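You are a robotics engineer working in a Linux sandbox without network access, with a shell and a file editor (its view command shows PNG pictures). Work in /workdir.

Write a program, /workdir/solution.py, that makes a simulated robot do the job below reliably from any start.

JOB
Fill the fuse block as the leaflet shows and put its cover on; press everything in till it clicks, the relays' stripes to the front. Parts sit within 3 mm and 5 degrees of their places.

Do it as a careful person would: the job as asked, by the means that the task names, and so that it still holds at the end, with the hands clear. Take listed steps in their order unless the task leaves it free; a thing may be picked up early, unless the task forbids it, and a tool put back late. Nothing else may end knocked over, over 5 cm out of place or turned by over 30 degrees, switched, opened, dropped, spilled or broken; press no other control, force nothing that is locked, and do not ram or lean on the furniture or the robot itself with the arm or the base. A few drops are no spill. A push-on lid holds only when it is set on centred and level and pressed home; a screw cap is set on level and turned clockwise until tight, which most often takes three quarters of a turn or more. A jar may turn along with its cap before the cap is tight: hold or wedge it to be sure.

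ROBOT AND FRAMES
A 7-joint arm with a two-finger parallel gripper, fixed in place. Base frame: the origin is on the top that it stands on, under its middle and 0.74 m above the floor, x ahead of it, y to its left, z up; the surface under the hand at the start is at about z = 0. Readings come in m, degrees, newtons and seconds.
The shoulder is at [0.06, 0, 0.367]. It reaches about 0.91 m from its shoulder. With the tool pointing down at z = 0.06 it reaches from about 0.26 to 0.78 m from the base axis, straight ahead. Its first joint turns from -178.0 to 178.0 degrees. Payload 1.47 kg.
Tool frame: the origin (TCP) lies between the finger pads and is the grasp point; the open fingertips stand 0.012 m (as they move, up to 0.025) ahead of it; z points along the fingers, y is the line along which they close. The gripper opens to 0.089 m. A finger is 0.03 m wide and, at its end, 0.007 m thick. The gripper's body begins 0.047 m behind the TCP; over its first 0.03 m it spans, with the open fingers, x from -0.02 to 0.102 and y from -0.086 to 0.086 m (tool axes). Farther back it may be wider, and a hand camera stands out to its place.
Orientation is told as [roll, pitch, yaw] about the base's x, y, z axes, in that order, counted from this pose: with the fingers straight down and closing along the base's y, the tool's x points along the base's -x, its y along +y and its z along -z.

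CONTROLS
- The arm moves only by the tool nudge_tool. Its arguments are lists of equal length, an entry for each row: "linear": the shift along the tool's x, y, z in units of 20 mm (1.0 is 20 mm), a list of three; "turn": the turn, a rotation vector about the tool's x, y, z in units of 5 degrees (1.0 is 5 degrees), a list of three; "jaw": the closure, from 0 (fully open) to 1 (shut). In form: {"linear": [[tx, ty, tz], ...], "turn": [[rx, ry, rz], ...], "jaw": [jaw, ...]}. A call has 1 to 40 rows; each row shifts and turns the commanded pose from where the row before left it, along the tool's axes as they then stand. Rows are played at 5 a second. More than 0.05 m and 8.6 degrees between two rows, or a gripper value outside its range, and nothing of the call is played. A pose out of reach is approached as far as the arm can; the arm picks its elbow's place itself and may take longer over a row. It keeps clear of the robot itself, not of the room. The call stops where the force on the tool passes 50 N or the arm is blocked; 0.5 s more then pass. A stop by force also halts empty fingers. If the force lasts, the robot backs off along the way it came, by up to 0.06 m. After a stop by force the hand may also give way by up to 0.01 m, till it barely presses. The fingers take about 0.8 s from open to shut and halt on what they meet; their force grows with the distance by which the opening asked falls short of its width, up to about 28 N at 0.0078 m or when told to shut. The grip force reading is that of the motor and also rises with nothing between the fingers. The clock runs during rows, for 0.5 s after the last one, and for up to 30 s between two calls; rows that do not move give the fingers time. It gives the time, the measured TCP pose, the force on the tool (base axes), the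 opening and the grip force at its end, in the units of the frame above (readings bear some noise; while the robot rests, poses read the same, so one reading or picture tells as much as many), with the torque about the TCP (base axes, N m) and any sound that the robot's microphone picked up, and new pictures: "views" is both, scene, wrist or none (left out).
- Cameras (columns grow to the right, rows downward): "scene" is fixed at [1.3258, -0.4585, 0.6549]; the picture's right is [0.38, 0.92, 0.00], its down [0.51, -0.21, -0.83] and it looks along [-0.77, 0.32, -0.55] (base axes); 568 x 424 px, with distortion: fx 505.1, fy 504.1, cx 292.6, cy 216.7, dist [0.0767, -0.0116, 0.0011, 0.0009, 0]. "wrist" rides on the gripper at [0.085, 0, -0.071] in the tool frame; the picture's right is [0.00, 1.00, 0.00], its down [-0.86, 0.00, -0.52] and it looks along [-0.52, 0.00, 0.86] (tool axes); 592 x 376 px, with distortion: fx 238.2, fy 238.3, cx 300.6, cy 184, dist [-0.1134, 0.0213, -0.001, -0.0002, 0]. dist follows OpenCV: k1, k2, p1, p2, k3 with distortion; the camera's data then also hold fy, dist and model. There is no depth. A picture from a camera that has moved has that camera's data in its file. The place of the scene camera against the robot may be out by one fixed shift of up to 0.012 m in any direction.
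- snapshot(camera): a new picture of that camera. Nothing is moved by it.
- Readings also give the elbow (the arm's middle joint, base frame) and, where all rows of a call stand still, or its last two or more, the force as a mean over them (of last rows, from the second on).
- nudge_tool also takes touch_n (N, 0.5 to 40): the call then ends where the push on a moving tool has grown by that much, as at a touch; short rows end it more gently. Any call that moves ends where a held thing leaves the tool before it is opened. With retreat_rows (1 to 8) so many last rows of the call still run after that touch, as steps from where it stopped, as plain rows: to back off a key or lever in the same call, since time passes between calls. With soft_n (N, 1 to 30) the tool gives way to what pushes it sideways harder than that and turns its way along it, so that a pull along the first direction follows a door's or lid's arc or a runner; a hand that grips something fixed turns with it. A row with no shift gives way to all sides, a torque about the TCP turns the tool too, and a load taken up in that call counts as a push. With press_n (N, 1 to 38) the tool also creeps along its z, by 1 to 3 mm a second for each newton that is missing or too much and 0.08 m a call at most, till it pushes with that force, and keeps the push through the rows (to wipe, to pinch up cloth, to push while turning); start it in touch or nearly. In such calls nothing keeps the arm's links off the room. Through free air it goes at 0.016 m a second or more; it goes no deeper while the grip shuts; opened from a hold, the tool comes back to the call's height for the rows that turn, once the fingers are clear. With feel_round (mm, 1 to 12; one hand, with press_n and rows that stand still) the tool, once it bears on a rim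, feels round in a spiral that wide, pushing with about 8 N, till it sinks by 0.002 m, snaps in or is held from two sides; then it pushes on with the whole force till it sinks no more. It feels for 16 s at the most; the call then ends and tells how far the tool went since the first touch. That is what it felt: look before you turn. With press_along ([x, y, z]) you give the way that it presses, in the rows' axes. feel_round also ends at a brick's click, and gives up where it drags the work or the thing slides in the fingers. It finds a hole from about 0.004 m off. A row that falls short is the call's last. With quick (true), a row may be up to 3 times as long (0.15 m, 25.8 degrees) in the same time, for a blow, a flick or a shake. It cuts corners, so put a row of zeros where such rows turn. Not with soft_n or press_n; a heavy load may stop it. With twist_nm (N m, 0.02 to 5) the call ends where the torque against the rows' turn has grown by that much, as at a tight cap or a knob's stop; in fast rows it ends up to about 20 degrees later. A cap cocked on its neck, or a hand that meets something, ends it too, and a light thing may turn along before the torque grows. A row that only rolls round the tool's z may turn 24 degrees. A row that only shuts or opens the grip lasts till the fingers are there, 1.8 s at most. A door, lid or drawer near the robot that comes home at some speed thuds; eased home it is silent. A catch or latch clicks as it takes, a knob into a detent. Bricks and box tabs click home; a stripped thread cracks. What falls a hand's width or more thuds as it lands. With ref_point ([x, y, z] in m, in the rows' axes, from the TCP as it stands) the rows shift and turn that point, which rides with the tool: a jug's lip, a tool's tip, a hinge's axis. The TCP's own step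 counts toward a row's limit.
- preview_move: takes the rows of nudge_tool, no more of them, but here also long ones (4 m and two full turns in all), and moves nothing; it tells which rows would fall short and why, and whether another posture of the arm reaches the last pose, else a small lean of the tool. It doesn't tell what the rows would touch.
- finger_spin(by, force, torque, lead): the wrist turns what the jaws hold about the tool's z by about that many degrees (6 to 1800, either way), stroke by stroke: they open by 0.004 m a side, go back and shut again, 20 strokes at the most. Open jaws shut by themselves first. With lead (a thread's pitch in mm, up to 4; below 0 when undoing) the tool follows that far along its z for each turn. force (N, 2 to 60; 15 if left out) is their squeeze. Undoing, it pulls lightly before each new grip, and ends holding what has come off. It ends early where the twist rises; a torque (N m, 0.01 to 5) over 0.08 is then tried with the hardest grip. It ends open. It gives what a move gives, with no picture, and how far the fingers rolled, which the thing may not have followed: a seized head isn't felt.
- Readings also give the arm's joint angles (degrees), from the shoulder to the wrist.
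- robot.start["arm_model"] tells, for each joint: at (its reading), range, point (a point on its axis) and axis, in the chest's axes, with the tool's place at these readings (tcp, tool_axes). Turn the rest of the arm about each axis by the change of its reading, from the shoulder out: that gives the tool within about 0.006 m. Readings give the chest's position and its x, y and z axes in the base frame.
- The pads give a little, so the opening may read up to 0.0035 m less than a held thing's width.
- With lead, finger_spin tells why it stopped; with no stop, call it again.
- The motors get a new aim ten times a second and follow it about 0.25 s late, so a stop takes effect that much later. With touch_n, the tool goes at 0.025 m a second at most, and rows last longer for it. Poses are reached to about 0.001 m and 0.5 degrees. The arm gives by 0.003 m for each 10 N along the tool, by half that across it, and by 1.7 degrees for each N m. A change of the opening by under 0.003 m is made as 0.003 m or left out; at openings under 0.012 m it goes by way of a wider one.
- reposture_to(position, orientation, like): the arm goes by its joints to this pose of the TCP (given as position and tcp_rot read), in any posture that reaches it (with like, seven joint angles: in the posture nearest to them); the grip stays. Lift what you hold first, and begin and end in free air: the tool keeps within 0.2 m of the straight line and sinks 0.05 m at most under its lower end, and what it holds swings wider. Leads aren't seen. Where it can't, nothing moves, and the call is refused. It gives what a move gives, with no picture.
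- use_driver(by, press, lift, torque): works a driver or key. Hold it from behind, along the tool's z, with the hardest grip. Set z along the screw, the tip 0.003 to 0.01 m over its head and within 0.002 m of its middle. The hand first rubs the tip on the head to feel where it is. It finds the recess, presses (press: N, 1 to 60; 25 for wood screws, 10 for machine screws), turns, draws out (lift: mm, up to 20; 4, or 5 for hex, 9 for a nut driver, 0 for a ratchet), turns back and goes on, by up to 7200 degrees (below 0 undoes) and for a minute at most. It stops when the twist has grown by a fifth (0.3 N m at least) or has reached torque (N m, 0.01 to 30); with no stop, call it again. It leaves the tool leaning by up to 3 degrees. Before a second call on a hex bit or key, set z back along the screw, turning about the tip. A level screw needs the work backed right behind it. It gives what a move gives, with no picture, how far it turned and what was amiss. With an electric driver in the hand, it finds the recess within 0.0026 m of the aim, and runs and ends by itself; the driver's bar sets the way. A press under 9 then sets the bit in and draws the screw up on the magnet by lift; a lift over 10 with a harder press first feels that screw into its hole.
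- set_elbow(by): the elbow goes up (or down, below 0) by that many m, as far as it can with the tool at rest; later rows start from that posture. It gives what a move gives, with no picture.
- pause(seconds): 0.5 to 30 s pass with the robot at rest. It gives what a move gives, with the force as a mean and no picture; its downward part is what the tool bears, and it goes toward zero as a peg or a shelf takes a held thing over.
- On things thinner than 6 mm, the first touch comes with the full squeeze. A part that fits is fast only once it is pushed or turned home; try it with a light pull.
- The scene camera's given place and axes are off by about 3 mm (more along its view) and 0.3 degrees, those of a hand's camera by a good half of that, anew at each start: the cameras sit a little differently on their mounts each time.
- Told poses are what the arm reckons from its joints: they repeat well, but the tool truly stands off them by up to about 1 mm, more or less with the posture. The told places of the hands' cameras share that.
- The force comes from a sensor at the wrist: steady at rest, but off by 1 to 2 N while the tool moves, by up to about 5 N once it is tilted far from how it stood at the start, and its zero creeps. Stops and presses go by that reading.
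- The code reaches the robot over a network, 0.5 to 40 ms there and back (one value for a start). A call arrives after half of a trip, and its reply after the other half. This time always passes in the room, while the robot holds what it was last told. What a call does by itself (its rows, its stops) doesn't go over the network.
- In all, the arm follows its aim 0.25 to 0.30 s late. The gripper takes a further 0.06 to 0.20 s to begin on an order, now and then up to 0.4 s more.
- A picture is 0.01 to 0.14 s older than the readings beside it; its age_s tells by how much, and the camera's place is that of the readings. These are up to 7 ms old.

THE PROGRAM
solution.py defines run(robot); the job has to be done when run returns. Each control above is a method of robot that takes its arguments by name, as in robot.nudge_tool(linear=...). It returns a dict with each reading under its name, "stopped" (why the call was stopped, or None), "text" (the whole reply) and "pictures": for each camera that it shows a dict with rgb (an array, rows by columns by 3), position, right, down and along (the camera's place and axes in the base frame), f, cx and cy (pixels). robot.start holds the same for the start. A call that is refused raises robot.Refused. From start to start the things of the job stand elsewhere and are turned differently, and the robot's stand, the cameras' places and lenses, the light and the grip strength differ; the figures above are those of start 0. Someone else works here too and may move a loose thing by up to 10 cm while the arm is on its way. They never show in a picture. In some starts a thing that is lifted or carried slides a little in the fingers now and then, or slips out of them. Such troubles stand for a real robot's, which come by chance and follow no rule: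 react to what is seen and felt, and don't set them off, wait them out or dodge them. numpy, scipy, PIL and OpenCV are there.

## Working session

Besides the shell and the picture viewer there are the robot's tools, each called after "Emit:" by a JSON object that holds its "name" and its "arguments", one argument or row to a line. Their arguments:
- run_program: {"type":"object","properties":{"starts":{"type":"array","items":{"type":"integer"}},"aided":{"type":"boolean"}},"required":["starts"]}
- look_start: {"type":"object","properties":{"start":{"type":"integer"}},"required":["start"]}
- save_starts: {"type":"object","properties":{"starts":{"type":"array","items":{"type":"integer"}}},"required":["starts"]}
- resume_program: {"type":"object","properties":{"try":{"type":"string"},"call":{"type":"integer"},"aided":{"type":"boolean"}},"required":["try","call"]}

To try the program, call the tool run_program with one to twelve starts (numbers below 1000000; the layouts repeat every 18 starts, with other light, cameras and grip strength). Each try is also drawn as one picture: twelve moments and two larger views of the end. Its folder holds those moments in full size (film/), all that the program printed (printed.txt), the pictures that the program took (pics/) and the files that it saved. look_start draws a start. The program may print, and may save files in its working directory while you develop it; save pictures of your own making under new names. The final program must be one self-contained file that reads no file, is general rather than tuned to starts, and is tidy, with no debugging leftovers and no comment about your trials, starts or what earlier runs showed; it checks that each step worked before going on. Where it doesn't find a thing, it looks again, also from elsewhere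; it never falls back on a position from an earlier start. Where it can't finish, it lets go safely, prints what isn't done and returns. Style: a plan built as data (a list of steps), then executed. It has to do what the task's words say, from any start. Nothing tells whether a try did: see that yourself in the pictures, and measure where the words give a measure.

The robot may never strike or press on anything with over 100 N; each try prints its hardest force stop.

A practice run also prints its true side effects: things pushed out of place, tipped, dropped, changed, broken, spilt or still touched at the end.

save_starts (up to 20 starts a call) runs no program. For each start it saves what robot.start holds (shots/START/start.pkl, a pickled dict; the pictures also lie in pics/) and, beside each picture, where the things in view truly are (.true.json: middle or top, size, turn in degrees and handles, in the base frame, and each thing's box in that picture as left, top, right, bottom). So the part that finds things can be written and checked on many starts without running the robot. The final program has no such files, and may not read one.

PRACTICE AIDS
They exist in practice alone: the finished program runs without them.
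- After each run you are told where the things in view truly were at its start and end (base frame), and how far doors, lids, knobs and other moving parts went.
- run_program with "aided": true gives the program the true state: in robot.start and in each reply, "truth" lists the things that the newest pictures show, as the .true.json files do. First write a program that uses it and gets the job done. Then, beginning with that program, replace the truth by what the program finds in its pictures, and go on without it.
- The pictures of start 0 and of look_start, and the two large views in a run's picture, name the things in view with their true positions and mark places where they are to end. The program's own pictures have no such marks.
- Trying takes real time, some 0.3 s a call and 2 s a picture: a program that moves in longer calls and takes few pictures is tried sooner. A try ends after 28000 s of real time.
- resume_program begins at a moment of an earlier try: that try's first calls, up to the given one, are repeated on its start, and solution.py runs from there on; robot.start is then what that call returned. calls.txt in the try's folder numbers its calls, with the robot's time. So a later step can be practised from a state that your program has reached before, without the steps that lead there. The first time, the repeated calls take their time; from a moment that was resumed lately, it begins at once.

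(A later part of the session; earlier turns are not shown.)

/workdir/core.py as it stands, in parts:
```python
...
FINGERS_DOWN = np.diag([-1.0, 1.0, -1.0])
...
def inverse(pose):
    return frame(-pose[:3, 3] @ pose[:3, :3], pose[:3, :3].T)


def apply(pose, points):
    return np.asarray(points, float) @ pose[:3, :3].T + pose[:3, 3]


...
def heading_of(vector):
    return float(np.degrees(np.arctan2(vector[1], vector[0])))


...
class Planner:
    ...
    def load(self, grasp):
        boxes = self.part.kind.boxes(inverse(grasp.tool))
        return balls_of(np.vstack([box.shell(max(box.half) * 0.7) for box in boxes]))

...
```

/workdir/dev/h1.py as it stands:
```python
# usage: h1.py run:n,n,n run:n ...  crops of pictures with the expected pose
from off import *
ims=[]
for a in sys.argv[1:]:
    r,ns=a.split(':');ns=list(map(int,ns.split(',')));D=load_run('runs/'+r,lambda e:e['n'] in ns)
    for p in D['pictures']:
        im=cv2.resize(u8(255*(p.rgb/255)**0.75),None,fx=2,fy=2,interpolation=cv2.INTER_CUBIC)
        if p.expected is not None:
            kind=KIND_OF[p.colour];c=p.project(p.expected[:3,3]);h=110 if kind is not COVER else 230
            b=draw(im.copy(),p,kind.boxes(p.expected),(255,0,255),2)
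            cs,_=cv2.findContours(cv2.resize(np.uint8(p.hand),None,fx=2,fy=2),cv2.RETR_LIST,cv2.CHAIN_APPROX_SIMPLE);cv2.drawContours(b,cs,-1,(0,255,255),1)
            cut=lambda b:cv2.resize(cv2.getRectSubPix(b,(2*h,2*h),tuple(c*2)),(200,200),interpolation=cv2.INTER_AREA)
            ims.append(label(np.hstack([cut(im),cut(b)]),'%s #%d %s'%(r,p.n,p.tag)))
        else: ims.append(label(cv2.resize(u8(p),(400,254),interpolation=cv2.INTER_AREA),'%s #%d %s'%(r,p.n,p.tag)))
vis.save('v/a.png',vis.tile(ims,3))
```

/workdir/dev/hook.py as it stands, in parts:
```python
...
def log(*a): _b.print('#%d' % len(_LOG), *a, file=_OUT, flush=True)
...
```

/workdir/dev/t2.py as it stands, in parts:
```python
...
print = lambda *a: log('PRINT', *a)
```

```bash
cd /workdir; sed -n '/fit R3/,$p' runs/014_start7/out.txt | cut -c1-170 | head -60; echo; sed -n '/fit R3/,$p' runs/014_start13/out.txt | cut -c1-170 | head -50
```

```text
#121 fit R3 DONE t=166
#124 inspect True green lying [ 43.7 118.9   3.8] err [ 1.  -1.   0.5]
#129   there True clar 0.74 share 0.91
#132   inhand 64 64 [-0.3 -1.3  1.1] [-0.5  0.  -0. ] 
#132 pick w29/29.3 lean -0 final False goal lying d [ 0.   0.4 -0.6]
#134   inhand 67 67 [-0.2 -0.7  0.8] [ 0.1 -0.  -0. ] 
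#137   down True z 4.4 F [ 0.1 -0.3  0.6]
#143 inspect True green lying [-280.4 -300.2    3.8] err [-0.1 -0.8  0.5]
#148   there True clar 0.71 share 0.90
#151   inhand 76 77 [-0.3  0.5 -0. ] [ 0. -0.  0.] 
#151 pick w29/29.3 lean -55 final True goal standing d [0.  0.6 0.8]
#153 REFUSED reposture_to it found no way there; nothing moved
#156   inhand 58 58 [-0.2 -0.5 -0.2] [-0.1 -0.   0. ] 
#160   peck True z 7.2 F [ 0.1  0.2 -2.2]
#163 stands_in True
#176   press 57.0/0 56.9/6 55.8/8 55.3/11 54.8/14 54.0/18 53.6/20 50.3/16* 50.5/0
#177 fit F1 DONE t=247
#180 inspect True blue lying [-131.5  -26.5    3.8] err [ 0.4 -0.1  0.5]
#185   there True clar 0.77 share 0.91
#188   inhand 64 64 [-0.1 -4.5  4. ] [-4. -0. -0.] 
#188 pick w29/29.3 lean -0 final False goal lying d [ 0.   0.9 -0.2]
#191   inhand 60 61 [-0.  -0.9  0.5] [0.2 0.  0. ] 
#194   down True z 4.6 F [ 0.1 -0.1  0.5]
#200 inspect True blue lying [-281.  -300.1    3.8] err [-0.8 -0.6  0.5]
#205   there True clar 0.80 share 0.98
#208   inhand 68 69 [-0.   4.2  1. ] [-1. -0.  0.] 
#208 pick w29/29.3 lean -55 final True goal standing d [0.  0.1 0.1]
#211   inhand 65 65 [ 0.1 -0.3 -0.1] [ 0.2  0.  -0. ] 
#216   peck True z 9.1 F [-0.1  0.5  1.7]
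#225 stands_in False
#225 TROUBLE the blue fuse does not stand in its socket
#226 recover None
#230 inspect True blue lying [-19.2 -38.7  36.9] LEAN err [ 1.1 -1.1  1.5]
#234   there True clar 0.52 share 0.65
#237 TROUBLE the blue fuse was not gripped
#238 recover None
#243 inspect True blue lying [ -2.3 -40.5  34.8] LEAN err [ 0.6 -0.7  0.6]
#247   there True clar 0.58 share 0.82
#250   inhand 48 49 [-0.2 -1.3  2.6] [-1.9  0.  -0. ] 
#250 pick w29/29.3 lean 9 final False goal lying d [0.  0.1 0.8]
#253   inhand 53 54 [-0.   7.1 -2. ] [-19.5  -0.    0. ] 
#256   down True z 5.8 F [0.1 0.  0.7]
#262 inspect True blue lying [-279.7 -300.4    3.8] err [ 0.  -0.3  0.5]
#270   there True clar 0.77 share 0.99
#273   inhand 75 76 [-0.1  1.9  0.1] [-0.1 -0.  -0. ] 
#273 pick w29/29.3 lean -55 final True goal standing d [-0.   0.6  0.5]
#280   inhand 63 64 [-0.2 -0.8 -0.6] [ 1.6  0.  -0. ] 
#285   peck True z 9.2 F [-0.3  0.8  2. ]
#294 stands_in False
#294 TROUBLE the blue fuse does not stand in its socket
#295 recover None
#299 inspect True blue lying [-19.4 -37.6  34.8] LEAN err [  2.8 -11.6  -5.2]
#303   there True clar 0.52 share 0.62
#306 TROUBLE the blue fuse was not gripped
#307 recover None
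#312 inspect True blue lying [-19.4 -38.2  36.6] LEAN err [ 0.9 -0.9  1.8]
#317   there True clar 0.50 share 0.55
#320 TROUBLE the blue fuse was not gripped
#321 recover None
#327 inspect True blue lying [-15.1 -41.6  35.3] LEAN err [ 0.6 -1.   1.8]

#191 fit R3 DONE t=272
#194 inspect True green lying [ -55.4 -116.5    4.4] err [-0.3 -0.2  0.5]
#199   there True clar 0.71 share 0.92
#202   inhand 61 62 [-0.  -8.1  8.3] [-6.8 -0.   0. ] 
#202 pick w29/29.2 lean -0 final False goal lying d [ 0.   1.1 -0.4]
#204   inhand 43 45 [  0.5 -10.   10.1] [-16.6  -0.    0. ] 
#207   down True z 4.4 F [-0.3 -0.5  0.4]
#213 inspect True green lying [-279.7 -239.4    4.4] err [0.1 0.6 0.5]
#218   there True clar 0.68 share 0.91
#221   inhand 63 63 [-0.1 -0.1 -0.1] [ 1.8 -0.  -0. ] 
#221 pick w29/29.2 lean -55 final True goal standing d [-0.   0.5 -0. ]
#223 REFUSED reposture_to it found no way there; nothing moved
#226   inhand 62 62 [-0.1 -0.2 -0.1] [ 2.1 -0.   0. ] 
#230   peck True z 6.2 F [0.  0.1 0.5]
#233 stands_in True
#247   press 55.5/1 55.4/5 55.3/9 55.0/12 54.6/13 54.1/16 53.5/19 51.2/16 49.5/18* 49.8/1
#248 fit F1 DONE t=355
#251 inspect True blue lying [ -85.7 -210.7    4.4] err [-0.1  0.2  0.5]
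#256   there True clar 0.74 share 0.95
#259   inhand 85 86 [ 0.1  0.5 -0.1] [-0.8 -0.  -0. ] 
#259 pick w29/29.2 lean -55 final True goal standing d [0.  0.2 0.6]
#262   inhand 60 61 [ 0.1 -0.8 -0.4] [ 1. -0.  0.] 
#267   peck True z 10.2 F [-1.2  0.4  3. ]
#271   peck True z 12.9 F [-0.2 -0.1  0.9]
#275   peck True z 12.9 F [-0.4 -0.1  0.8]
#279   peck True z 12.5 F [-0.1  0.   0.1]
#283   peck True z 13.0 F [-0.2  0.2  0.5]
#287   peck True z 13.0 F [-0.1 -0.2  0.6]
#291   peck True z 9.8 F [0.  0.1 1.6]
#295   peck True z 10.2 F [-0.9  0.2  1.4]
#299   peck True z 13.0 F [-0.1 -0.1  0.7]
#303   peck True z 9.6 F [0.1 0.6 1.8]
#312 stands_in False
#312 TROUBLE the blue fuse does not stand in its socket
#313 recover None
#317 inspect True blue lying [-21.8  11.1  38.9] LEAN err [ 0.2 -1.1  2.1]
#317 TROUBLE the blue fuse cannot be got at
#318 recover None
#322 inspect True blue lying [-20.9  11.   42. ] LEAN err [ 0.3  0.2 -0. ]
#327 drag [-20.9  11.   42. ]
#332 inspect True blue lying [-21.5  10.6  41.4] LEAN err [ 0.6 -1.3  5.5]
#332 TROUBLE the blue fuse cannot be got at
#333 recover None
#337 inspect True blue lying [-20.6  11.   42.2] LEAN err [0.5 0.2 0.2]
#342   there True clar 0.78 share 0.98
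#345   inhand 68 69 [-0.2  2.5  0.7] [0.6 0.  0. ] 
#345 pick w29/29.2 lean -75 final False goal lying d [0.  0.5 0.3]
#348   inhand 68 69 [-0.4 -1.8 -0.3] [1.2 0.  0. ] 
#351   down True z 4.6 F [0.  0.1 0.4]
#356 inspect True blue lying [-280.  -239.1    4.4] err [-0.4 -0.   0.5]
```

```bash
cd /workdir && cat > dev/calls.py <<'E'
# usage: calls.py run a b : calls with pose in the bench frame
from off import *
D=pickle.load(open('runs/'+sys.argv[1]+'/log.pkl','rb'));B=inverse(D['bench'])
for i in range(int(sys.argv[2])-1,int(sys.argv[3])):
    n,k,r=D['log'][i]
    if r is None: print(i+1,n,'refused');continue
    if 'position' not in r: print(i+1,n);continue
    ax=B[:3,:3]@Rotation.from_euler('xyz',r['tcp_rot'],degrees=True).as_matrix()@FINGERS_DOWN
    print(i+1,n[:5],k.get('touch_n',''),'t%.0f'%r['t'],apply(B,np.array(r['position'])*1e3),'hd%.1f ln%.1f rl%.1f'%(heading_of(np.cross(ax[:,1],Z)),np.degrees(np.arcsin(-ax[2,0])),np.degrees(ax[2,1])),'F',B[:3,:3]@r['ft_force'],'w%.1f'%(r['gripper_width']*1e3),str(r['stopped'] or '')[:int(sys.argv[4]) if len(sys.argv)>4 else 30],r.get('heard') or '')
E
python3 dev/calls.py 014_start7 156 163 200; python3 dev/calls.py 014_start7 211 220 200; python3 dev/h1.py 014_start7:148,151,156,163,205,208,211,219,222 014_start13:256,259,262
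```

```text
156 snapshot
157 nudge  t220 [-60.3 -30.4 118.2] hd89.9 ln35.1 rl0.2 F [ 0.3  0.4 -0.3] w29.3  
158 nudge 6 t222 [-59.7 -30.1  74.1] hd90.1 ln34.9 rl-0.2 F [0.2 0.4 0. ] w29.3  
159 nudge  t223 [-59.9 -30.3  72. ] hd90.1 ln34.9 rl-0.2 F [ 0.1  0.3 -0.2] w29.3  
160 nudge 9 t226 [-59.6 -30.1  62.4] hd90.1 ln34.8 rl-0.2 F [ 0.2  0.5 -2.4] w29.3 stopped in row 10: the force on the tool changed by as much as was asked; the commanded pose now lies on the row's line, as far along as the tool got 
161 nudge  t227 [-59.5 -30.1  63.2] hd90.1 ln34.8 rl-0.2 F [ 0.1  0.4 -0.3] w34.1  
162 nudge  t229 [-60.6 -29.9 117.7] hd90.1 ln34.8 rl-0.2 F [ 0.1  0.6 -0.2] w34.1  
163 snapshot
211 snapshot
212 nudge  t304 [-19.8 -29.5 117.1] hd90.0 ln35.0 rl0.1 F [ 0.3  0.4 -0.2] w29.3  
213 nudge 6 t307 [-19.1 -29.5  72.9] hd90.1 ln35.0 rl0.1 F [0.6 0.5 0.1] w29.3  
214 nudge  t308 [-19.5 -29.7  70.8] hd90.0 ln35.0 rl0.1 F [0.4 0.4 0. ] w29.3  
215 nudge  t309 [-20.3 -29.3  70.9] hd90.1 ln35.0 rl0.1 F [ 0.5  0.6 -0.1] w29.3  
216 nudge 9 t311 [-19.6 -29.6  63.4] hd90.0 ln35.1 rl0.0 F [0.4 1.1 1.6] w29.3 stopped in row 10: the force on the tool changed by as much as was asked; the commanded pose now lies on the row's line, as far along as the tool got 
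217 nudge  t312 [-20.  -29.9  63.2] hd90.0 ln35.1 rl0.1 F [ 0.4  0.4 -0.1] w34.1  
218 nudge  t314 [-20.6 -30.2 116.2] hd90.0 ln35.1 rl0.0 F [ 0.3  0.4 -0.1] w34.1  
219 snapshot
220 repos  t316 [-21.  -29.8 245.9] hd90.2 ln35.1 rl0.1 F [ 0.2  0.4 -0.3] w34.1  
```

View /workdir/v/a.png

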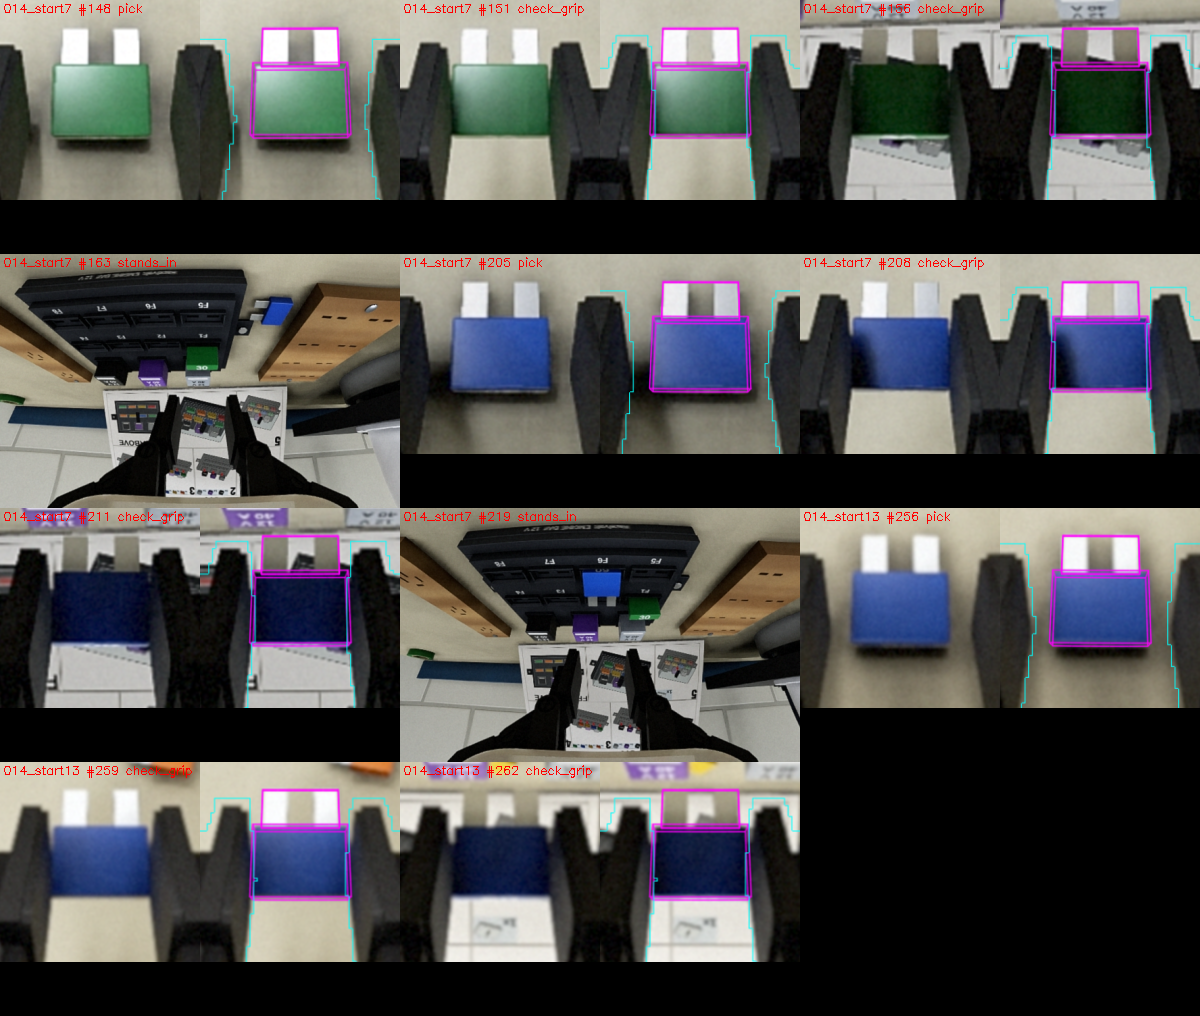

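```bash
cd /workdir && wc -l src/*.py && cat src/8_handling.py
```

```text
  150 src/1_geometry.py
  209 src/2_models.py
  352 src/3_planner.py
   77 src/4_arm.py
  273 src/5_picture.py
  357 src/6_parts.py
  156 src/7_worker.py
  226 src/8_handling.py
 1800 total
# ---------------------------------------------------------------- handling

def search_pattern(kind):
    """Where to try for the slots: shifts in the part's frame, with the likeliest first."""
    pitch, doubt = {FUSE: ((2.0, 1.3), (1.3, 2.0)), RELAY: ((1.4, 1.4), (1, 1)), COVER: ((2.0, 2.0), (1, 1))}[kind]
    shifts = grid(range(-3, 4), range(-3, 4), (0,)) * (*pitch, 0)
    return shifts[np.argsort(np.linalg.norm(shifts[:, :2] / doubt, axis=1), kind='stable')[:17]]


class Worker(Looker):
    def approach(self, reach, short):
        """Goes to a reach's pose, but for the last few millimetres."""
        self.travel(reach.joints)
        self.arm.move(reach.hover) if apart(self.arm.aim, reach.hover) > 3 else None
        way = reach.hover[:3, 3] - reach.pose[:3, 3]
        if self.arm.move(moved(reach.pose, way / np.linalg.norm(way) * short), step=5, touch=6):
            self.arm.move(reach.hover)
            raise Trouble('the hand met something on its way down')

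    def held_pose(self):
        return self.arm.pose @ inverse(self.grasp.tool)

    def pick(self, part, transfer):
        reach, grasp = transfer.pick, transfer.grasp
        self.arm.grip(reach.opening)
        self.approach(reach, 0)
        picture = self.arm.picture()
        colour_masks(picture, self.world)
        pose = part.pose
        if part.kind is not COVER and not part.leaning and rest_of(pose) == 'lying':
            pose = refine([picture], part.colour, pose, (0.8, 0.8, 0, 0, 0, 1.5), pins=part.kind is FUSE)[1]
        if apart(pose, part.pose) > 3 or not still_there(picture, part.colour, pose):
            self.arm.move(reach.hover)
            raise Trouble(f'the {part.colour} {part.kind.name} is no longer where it was')
        self.arm.grip(0)
        if abs(self.arm.width - grasp.width) > 3.5:
            self.arm.grip(reach.opening)
            self.arm.move(reach.hover)
            raise Trouble(f'the {part.colour} {part.kind.name} was not gripped')
        tool = squeezed(inverse(pose) @ self.arm.pose, grasp.tool)
        self.held, self.grasp = part, Grasp(tool, grasp.width, grasp.cost)
        self.likeness = Likeness(picture, part.kind, pose)
        self.arm.move(reach.hover, step=12)
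        self.check_grip()

    def check_grip(self):
        """Makes sure that the part is still held, and follows it where it has slid in the fingers."""
        part = self.held
        if self.arm.width < self.grasp.width - 4:
            raise Trouble(f'the {part.colour} {part.kind.name} slipped out of the fingers')
        picture = self.arm.picture()
        pose = self.likeness.locate(picture, picture.tool @ inverse(self.grasp.tool))
        self.grasp.tool = inverse(pose) @ picture.tool

    def bring_over(self, transfer):
        """Carries the part to its goal and lowers it till it is just clear of whatever lies there."""
        self.travel(transfer.put.joints)
        self.check_grip()
        tool = transfer.goal @ self.grasp.tool
        if apart(tool, transfer.put.pose) > 9 or np.linalg.norm(turn_between(tool, transfer.put.pose)) > 14:
            raise Trouble('the part has slid too far in the fingers')
        self.arm.move(moved(tool, transfer.put.hover[:3, 3] - transfer.put.pose[:3, 3]))

    def lower(self, goal, height):
        if self.arm.move(moved(goal, Z * height) @ self.grasp.tool, step=5, touch=6):
            raise Trouble('the part met something on its way down')

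    def let_go(self, hover, spare):
        part = self.held
        part.pose, part.range, part.sightings, part.leaning = self.held_pose(), np.inf, 2, False
        self.arm.grip(self.grasp.width + spare)
        self.held = None
        self.arm.shift(Z * (hover[2, 3] - self.arm.aim[2, 3]), step=12)

    def set_down(self, transfer):
        self.bring_over(transfer)
        self.lower(transfer.goal, 7)
        self.arm.shift(-Z * 22, step=1.5, touch=2.5)
        part = self.held
        self.let_go(transfer.put.hover, 10)
        part.pose = transfer.goal

    def plug_in(self, transfer, seat):
        """Feels for the slots round the seat, pushes the part in as far as it goes lightly, and lets go."""
        part = self.held
        self.bring_over(transfer)
        above = part.kind.entry + 3
        self.lower(seat, above + 2)
        for shift in search_pattern(part.kind):
            start = moved(seat @ frame(shift), Z * above) @ self.grasp.tool
            self.arm.move(start)
            self.arm.settle(start)
            self.arm.shift(-Z * (above + 1), step=1.5, touch=5 if part.kind is COVER else 9)
            if self.arm.width < self.grasp.width - 4:
                break
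            if self.held_pose()[2, 3] - seat[2, 3] < part.kind.entry - 3:
                self.let_go(transfer.put.hover, 5)
                return
            self.arm.shift(Z * (start[2, 3] - self.arm.aim[2, 3]))
        raise Trouble(f'the {part.colour} {part.kind.name} did not find its slots')

    def drag(self, part, margin):
        plan = Planner(self.world, part, margin).drag(self.arm.joints)
        if plan is None:
            raise Trouble(f'the {part.colour} {part.kind.name} cannot be got at')
        reach, way = plan
        self.arm.grip(0)
        self.approach(reach, 9)
        if self.arm.shift(-Z * 14, step=1.5, touch=3):
            self.arm.shift(-Z * 0.7)
            self.arm.shift(way, step=5, touch=14)
            part.pose, part.range = moved(part.pose, (self.arm.pose[:3, 3] - reach.pose[:3, 3]) * (1, 1, 0)), np.inf
        self.arm.shift(reach.hover[:3, 3] - reach.pose[:3, 3], step=12)

    def press_home(self, part, seat):
        """Presses on the part's top with the shut fingertips till it clicks."""
        top = apply(seat, Z * part.kind.half[2])
        reach = next(Planner(self.world, part).touches(top, (0, 15, 30), self.arm.joints), None)
        if reach is None:
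            raise Trouble(f'the {part.colour} {part.kind.name} cannot be pressed')
        self.arm.grip(0)
        self.approach(reach, 15)
        rest, outward = self.arm.force, rot(2, heading_of(top - SHOULDER)) @ X
        pressed = self.arm.shift(-Z * 18, step=2, touch=3)
        for _ in range(40):
            load, height = self.arm.force - rest, self.arm.pose[2, 3] - reach.pose[2, 3]
            if not pressed or load[2] > 46.5 or height < -2 or self.arm.clicks > self.clicks and height < 1.2:
                break
            step = 2.0 if load[2] < 33 else 0.7
            self.arm.shift(-Z * step - outward * step / 3 + load * (1, 1, 0) / 6)
        clicked = self.arm.clicks > self.clicks
        self.arm.move(moved(reach.pose, Z * 4))
        touched = self.arm.shift(-Z * 7, step=1, touch=2.5)
        height = self.arm.pose[2, 3] - reach.pose[2, 3]
        self.arm.move(reach.hover, step=12)
        if not (touched and abs(height) < 1.5 and (clicked or load[2] > 40)):
            raise Trouble(f'the {part.colour} {part.kind.name} did not click home')

    def stands_in(self, part, seat):
        """Whether the part is seen standing in its socket."""
        picture = self.arm.picture()
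        for options in ({'slants': (15, 30, 0)}, {'slants': (35, 45)}, None):
            if picture:
                colour_masks(picture, self.world)
                poses = varied(seat, grid((0,), (0,), np.arange(0, 10, 0.5), (0,), (0,), (0,)))
                pose = poses[evidence([picture], part.colour, poses, pins=False).argmax()]
                if convincing(picture, part.colour, pose):
                    part.pose = pose
                    return True
            picture = options and self.view(seat[:3, 3], 260 if part.kind is COVER else 170, **options)
        return False

    def recover(self):
        """Gets the hand empty and into free air."""
        part = self.held
        low = carry(self.arm.pose, hand_balls(self.arm.width))[:, 2].min()
        self.arm.shift(Z * max(0.0, CARRY_Z + (40 if part else 0) - low), step=12)
        if part and self.arm.width > self.grasp.width - 4:
            transfer = Planner(self.world, part).lay_down(self.grasp)
            if transfer:
                self.set_down(transfer)
        elif part:
            self.world.parts.remove(part)
            self.held = None

    def fit(self, socket):
        """Finds the part for a socket, turns it as needed, plugs it in and presses it home."""
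        colour = self.layout.get(socket, 'clear')
        near, troubles = self.world.seats(socket)[0][:3, 3], []
        for _ in range(16):
            try:
                if self.held:
                    self.recover()
                part = self.find(colour, near)
                near, margin = part.place, 2.0 + len(troubles) % 3
                transfer = Planner(self.world, part, margin).route(socket)
                if transfer is None:
                    self.drag(part, margin)
                    continue
                self.clicks = self.arm.clicks
                self.pick(part, transfer)
                near = transfer.goal[:3, 3]
                if transfer.final:
                    seat = moved(transfer.goal, -Z * 5)
                    self.plug_in(transfer, seat)
                    if not self.stands_in(part, seat):
                        raise Trouble(f'the {colour} {part.kind.name} does not stand in its socket')
                    self.press_home(part, seat)
                    part.pose, part.seated = seat, True
                    return
                if part.kind is FUSE and rest_of(transfer.goal) == 'standing':
                    self.plug_in(transfer, transfer.goal)
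                else:
                    self.set_down(transfer)
            except Trouble as trouble:
                troubles.append(trouble)
                self.note(trouble)
                if self.held:
                    near = self.arm.pose[:3, 3]
                else:
                    self.recover()
        raise Lost(f'{troubles[-1] if troubles else "it took too many moves"}')

    def note(self, trouble):
        print(f'Trying again: {trouble}.')

    def withdraw(self):
        if self.held:
            self.recover()
        self.view(self.on_bench(0, -120), 380)


def run(robot):
    worker = Worker(robot)
    plan = [('find the block', worker.find_block, ()),
            ('read the leaflet', worker.read_leaflet, ()),
            ('look over the parts', worker.survey, ()),
            *((f'fit the {socket.kind.name} in {socket.name}', worker.fit, (socket,)) for socket in SOCKETS),
            ('put the cover on', worker.fit, (COVER_SEAT,))]
    for done, (_, step, arguments) in enumerate(plan):
        try:
            step(*arguments)
        except (Trouble, Lost) as trouble:
            print(f'Stopped: {trouble}. Not done: {", ".join(name for name, _, _ in plan[done:])}.')
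            break
    worker.withdraw()
```

```bash
cd /workdir && cat src/1_geometry.py src/2_models.py
```

```text
"""Fills a fuse block as its leaflet shows and puts the cover on.

Lengths are in millimetres and angles in degrees. A pose is a 4 x 4 matrix in the base frame.
The bench frame has its origin under the block's middle, x to the right and y to the back.
"""
import itertools
from dataclasses import dataclass, field

import cv2
import numpy as np
from scipy.optimize import least_squares
from scipy.spatial.transform import Rotation


class Trouble(Exception):
    """A step did not work out, and may be tried again."""


class Lost(Exception):
    """A step cannot be done."""


# ---------------------------------------------------------------- geometry

X, Y, Z = np.eye(3)
CORNERS = np.array(list(itertools.product((-1, 1), repeat=3)), float)
FINGERS_DOWN = np.diag([-1.0, 1.0, -1.0])


def rot(axis, angle):
    """Rotation matrices about axis 0, 1 or 2, for one angle or an array of them."""
    angle = np.radians(angle)
    i, j = (axis + 1) % 3, (axis + 2) % 3
    matrix = np.zeros(np.shape(angle) + (3, 3))
    matrix[..., axis, axis] = 1
    matrix[..., i, i] = matrix[..., j, j] = np.cos(angle)
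    matrix[..., j, i] = np.sin(angle)
    matrix[..., i, j] = -np.sin(angle)
    return matrix


def frame(place=(0, 0, 0), axes=np.eye(3)):
    pose = np.eye(4)
    pose[:3, :3], pose[:3, 3] = axes, place
    return pose


def level(x, y, z=0.0, yaw=0.0):
    return frame((x, y, z), rot(2, yaw))


def nudged(pose, change):
    """The pose shifted and turned along its own axes by six numbers."""
    return pose @ frame(change[:3], Rotation.from_rotvec(np.radians(change[3:])).as_matrix())


def moved(pose, shift):
    return frame(pose[:3, 3] + shift, pose[:3, :3])


def inverse(pose):
    return frame(-pose[:3, 3] @ pose[:3, :3], pose[:3, :3].T)


def apply(pose, points):
    return np.asarray(points, float) @ pose[:3, :3].T + pose[:3, 3]


def apart(a, b):
    return float(np.linalg.norm(a[:3, 3] - b[:3, 3]))


def turn_between(a, b):
    return np.degrees(Rotation.from_matrix(a[:3, :3].T @ b[:3, :3]).as_rotvec())


def heading_of(vector):
    return float(np.degrees(np.arctan2(vector[1], vector[0])))


def tool_axes(heading, lean=0.0):
    """Fingers down with the camera looking along the heading; lean tips the fingers that way."""
    return rot(2, heading) @ rot(1, -lean) @ FINGERS_DOWN


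def grid(*values):
    return np.array(list(itertools.product(*values)), float)


@dataclass(eq=False)
class Box:
    pose: np.ndarray
    half: tuple
    rounding: float = 0.0

    def at(self, pose):
        return Box(pose @ self.pose, self.half, self.rounding)

    def corners(self, extra=0.0):
        return apply(self.pose, CORNERS * (np.array(self.half) + self.rounding + extra))

    def shell(self, spacing):
        """Points spread over the box's faces."""
        points = grid(*(np.linspace(-1, 1, 2 + int(2 * h / spacing)) for h in self.half))
        return apply(self.pose, points[np.abs(points).max(1) > 0.999] * self.half)


def slab(x, y, z):
    """A box from its ranges along the three axes."""
    ranges = np.array([x, y, z], float)
    return Box(frame(ranges.mean(1)), tuple(np.ptp(ranges, axis=1) / 2))


def post(x, y, top, radius):
    return Box(frame((x, y, 0)), (0, 0, top), radius)


def balls_of(points, radius=0.0):
    return np.column_stack([points, np.full(len(points), radius)])


def carry(pose, balls):
    return np.column_stack([apply(pose, balls[:, :3]), balls[:, 3]])


class Obstacles:
    """Boxes that tell how far a set of balls (x, y, z, radius) stays clear of them."""

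    def __init__(self, boxes):
        self.axes = np.array([box.pose[:3, :3] for box in boxes])
        self.middles = np.array([box.pose[:3, 3] for box in boxes])
        self.halves = np.array([box.half for box in boxes])
        self.roundings = np.array([box.rounding for box in boxes])
        corners = np.array([box.corners() for box in boxes])
        self.low, self.high = corners.min(1), corners.max(1)

    def gaps(self, balls, horizon=30.0):
        points, radii = balls[:, :3], balls[:, 3:]
        near = ((self.high > (points - radii).min(0) - horizon)
                & (self.low < (points + radii).max(0) + horizon)).all(1)
        if not near.any():
            return np.full(len(balls), horizon)
        beyond = np.abs((points - self.middles[near, None]) @ self.axes[near]) - self.halves[near, None]
        distance = np.linalg.norm(np.maximum(beyond, 0), axis=2) + np.minimum(beyond.max(2), 0)
        return np.minimum((distance - self.roundings[near, None]).min(0) - radii[:, 0], horizon)

    def gap(self, balls, horizon=30.0):
        return self.gaps(balls, horizon).min()


# ---------------------------------------------------------------- the things of the job

@dataclass(eq=False)
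class Kind:
    """A part in its own frame: the origin is in the piece that is gripped, and z points up when it is seated.

    entry is how far it stands over its seat when it rests beside its slots.
    """
    name: str
    body: Box
    below: Box
    seat_z: float
    entry: float
    turns: tuple

    @property
    def half(self):
        return np.array(self.body.half)

    def boxes(self, pose):
        return [self.body.at(pose), self.below.at(pose)]

    def resting_z(self, axes):
        return -min(box.corners()[:, 2].min() for box in self.boxes(frame(axes=axes)))


FUSE = Kind('fuse', slab((-14.6, 14.6), (-4.45, 4.45), (-10.8, 10.8)),
            slab((-12.3, 12.3), (-0.5, 0.5), (-23.5, -10.8)), 38.8, 12.7, (0, 180))
RELAY = Kind('relay', slab((-14, 14), (-14, 14), (-12.5, 12.5)),
             slab((-9, 9), (-11, 9), (-23.5, -12.5)), 40.5, 11.0, (0,))
COVER = Kind('cover', slab((-6, 6), (-20, 20), (-9.5, 9.5)),
             slab((-88, 88), (-62, 62), (-50.5, -9.5)), 68.5, 10.0, (0, 180))
KIND_OF = {'red': FUSE, 'orange': FUSE, 'yellow': FUSE, 'green': FUSE, 'blue': FUSE,
           'purple': RELAY, 'grey': RELAY, 'black': RELAY, 'clear': COVER}
LYING, INVERTED = rot(0, 90), rot(0, 180)


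@dataclass(frozen=True)
class Socket:
    name: str
    kind: Kind
    x: float
    y: float


RELAY_SOCKETS = [Socket(f'R{i + 1}', RELAY, 54 * (i - 1), 36) for i in range(3)]
FUSE_SOCKETS = [Socket(f'F{i + 1}', FUSE, 40 * (i % 4 - 1.5), -6 - 36 * (i // 4)) for i in range(8)]
SOCKETS = RELAY_SOCKETS + FUSE_SOCKETS
COVER_SEAT = Socket('block', COVER, 0, 0)

DECK_Z, HOLDER_Z = 28.0, 18.0
BLOCK = [slab((-91, 91), (-65.5, 65.5), (0, 18)), slab((-84, 84), (-58, 58), (0, DECK_Z))]
TABS = slab((-110, 110), (-10, 10), (0, 7))
COLLARS = ([slab((-78, 78), (y - 7.6, y + 7.6), (0, 32)) for y in (-6, -42)]
           + [slab((-71.5, 71.5), (18.7, 53.3), (0, 32))])
FUSE_HOLDER = slab((-262, -158), (-58, 118), (0, HOLDER_Z))
RELAY_HOLDER = slab((151, 199), (-65, 125), (0, HOLDER_Z))
HOLDER_SLOTS = [(x, y) for y in (-66, -22, 22, 66) for x in (26, -26)]
RELAY_RACK = [(175, -32), (175, 30), (175, 92)]
FIXTURES = BLOCK + COLLARS + [TABS, FUSE_HOLDER, RELAY_HOLDER]
WALL = slab((-1500, 1500), (415, 600), (0, 1500))
WORK_TOP = slab((-560, 640), (-385, 380), (-1, 0))

SHEET_PLANE = frame(axes=rot(0, 60))
SHEET = slab((-210, 210), (6, 306), (-2, 0))
SHEET_PROP = slab((-210, 210), (45, 197), (0, 70))
LEAFLET_ROOM = slab((-260, 360), (140, 420), (0, 270))

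TABLE = slab((-2000, 2000), (-2000, 2000), (-200, 0))
STAND = [slab((-135, 137), (-128, 215), (70, 100)), post(0, 0, 10, 90),
         post(60, 0, 300, 66), post(-105, 175, 1200, 28)]


@dataclass(eq=False)
class Part:
    """A loose part. range is the distance from which its pose was measured."""
    colour: str
    pose: np.ndarray
    range: float = np.inf
    sightings: int = 1
    leaning: bool = False
    seated: bool = False

    @property
    def kind(self):
        return KIND_OF[self.colour]

    @property
    def place(self):
        return self.pose[:3, 3]

    def boxes(self):
        return self.kind.boxes(self.pose)

    def shell(self):
        return balls_of(np.vstack([box.shell(9) for box in self.boxes()]))


def rest_of(pose):
    """How a part rests. The frame of a lying part is always chosen with y up."""
    return 'standing' if pose[2, 2] > 0.7 else 'inverted' if pose[2, 2] < -0.7 else 'lying'


@dataclass
class World:
    """What is known about the table."""
    bench: np.ndarray = None
    holder: np.ndarray = None
    leaflet: np.ndarray = None
    white: np.ndarray = None
    parts: list = field(default_factory=list)
    barred: list = field(default_factory=list)

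    def fixtures(self):
        return [] if self.bench is None else [box.at(self.bench) for box in FIXTURES]

    def furniture(self):
        if self.bench is None:
            return STAND + [slab((-2000, 2000), (-2000, 2000), (0, 270))]
        if self.leaflet is None:
            return STAND + [WALL.at(self.bench), LEAFLET_ROOM.at(self.bench)]
        sheet = Box(self.leaflet @ SHEET_PLANE @ SHEET.pose, SHEET.half, 4.0)
        return STAND + [WALL.at(self.bench), sheet, SHEET_PROP.at(self.leaflet)]

    def boxes(self, without=None):
        loose = [box for part in self.parts if part is not without for box in part.boxes()]
        return self.furniture() + self.fixtures() + loose

    def seats(self, socket):
        return [self.bench @ level(socket.x, socket.y, socket.kind.seat_z, turn) for turn in socket.kind.turns]


# ---------------------------------------------------------------- the robot's shape and joints

FULL_OPENING = 89.0
SHOULDER = np.array([60.0, 0.0, 367.0])
LINKS = np.array([[0, 0, 0], [0, 0, 0], [52.5, 0, 293], [-77.5, 0, 342.5], [0, 0, 0], [-76, 0, 97], [0, 0, 150]])
JOINT_LOW = np.array([-172, -112, -170, 33, -168, -88, -163.0])
JOINT_HIGH = np.array([172, 114, 170, 174, 168, 168, 163.0])
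FLIP = np.array([-1.0, -1.0, 1.0])
PALM = np.array([[0, 22, -95, 42], [0, -22, -95, 42], [0, 0, -135, 48], [0, 24, -68, 26], [0, -24, -68, 26],
                 [-35, 15, -107, 30], [-35, -15, -107, 30], [90.7, 0, -80, 23], [62, 0, -105, 20]], float)


def tip_z(opening):
    """How far the fingertips stand ahead of the TCP."""
    return np.sqrt(55.0 ** 2 - (opening / 2 - 9) ** 2) - 29.5


def hand_balls(opening):
    finger = np.vstack([balls_of(grid(np.linspace(-15, 15, 7), (0, 7), (0, -5, -10))),
                        balls_of(grid(np.linspace(-15, 15, 5), (0, 13), (-15, -24, -33))),
                        balls_of(grid((-8, 8), (11,), (-46,)), 14), balls_of(grid((-8, 8), (25,), (-61,)), 17)])
    finger += (0, opening / 2, tip_z(opening), 0)
    return np.vstack([finger, finger * (1, -1, 1, 1), PALM])


def forward(joints):
    """Axes and origins of the seven links, and the tool's pose."""
    axes, place, links = np.eye(3), SHOULDER, []
    for i, angle in enumerate(joints):
        axes = axes @ rot(2 - i % 2, angle)
        links.append((axes, place))
        place = place + axes @ LINKS[i]
    return links, frame(place, axes * FLIP)


def arm_balls(links):
    """Balls round the upper arm and forearm, and balls round the wrist."""
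    (upper, shoulder), (fore, elbow), (wrist_axes, wrist) = links[2], links[3], links[5]
    limb = [shoulder + upper @ p for p in ((0, 0, 150), (0, 0, 220), LINKS[2])]
    limb += [elbow + fore @ p for p in ((-60, 0, 70), (-77.5, 0, 150), (-77.5, 0, 230))]
    joint = [wrist, wrist + wrist_axes @ (-76, 0, 10), wrist + wrist_axes @ (-76, 0, 60)]
    return balls_of(limb, 72), np.column_stack([joint, (76, 56, 48)])


def postures(pose):
    """All sets of joint angles that reach a pose, sampled along the last joint."""
    a, b = LINKS[2], LINKS[3]
    q7 = np.arange(JOINT_LOW[6], JOINT_HIGH[6], 2.0)
    axes6 = (pose[:3, :3] * FLIP) @ rot(2, -q7)
    back = SHOULDER - (pose[:3, 3] - LINKS[6, 2] * pose[:3, 2] - axes6 @ LINKS[5])
    bend = ((back ** 2).sum(1) - a @ a - b @ b) / (2 * np.linalg.norm(a) * np.linalg.norm(b))
    found = []
    with np.errstate(invalid='ignore'):
        q4 = np.degrees(np.arctan2(a[0], a[2]) - np.arctan2(b[0], b[2]) + np.arccos(bend))
        in4, in6 = -(rot(1, -q4) @ a + b), np.einsum('nji,nj->ni', axes6, back)
        spread = np.arccos(in4[:, 2] / np.hypot(in6[:, 0], in6[:, 2]))
        for wrist_side in (1, -1):
            q6 = np.degrees(wrist_side * spread - np.arctan2(in6[:, 0], in6[:, 2]))
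            in5 = np.einsum('nij,nj->ni', rot(1, q6), in6)
            q5 = np.degrees(np.arctan2(0, in4[:, 0]) - np.arctan2(in5[:, 1], in5[:, 0]))
            axes3 = axes6 @ rot(1, -q6) @ rot(2, -q5) @ rot(1, -q4)
            for side in (1, -1):
                q1 = np.degrees(np.arctan2(side * axes3[:, 1, 2], side * axes3[:, 0, 2]))
                q2 = np.degrees(side * np.arccos(axes3[:, 2, 2]))
                q3 = np.degrees(np.arctan2(side * axes3[:, 2, 1], -side * axes3[:, 2, 0]))
                found.append(np.column_stack([q1, q2, q3, q4, q5, q6, q7]))
        joints = (np.vstack(found) + 180) % 360 - 180
        return joints[((joints >= JOINT_LOW) & (joints <= JOINT_HIGH)).all(1)]


def awkwardness(joints):
    """Low for an elbow that is up and joints that are far from their limits."""
    room = np.minimum(joints - JOINT_LOW, JOINT_HIGH - joints)
    return ((joints[..., 2] / 45) ** 2 + 0.25 * (joints[..., 4] / 60) ** 2 + 0.4 * (joints[..., 5] < 0)
            + (np.maximum(0, 1 - room / 12) ** 2).sum(-1))
```

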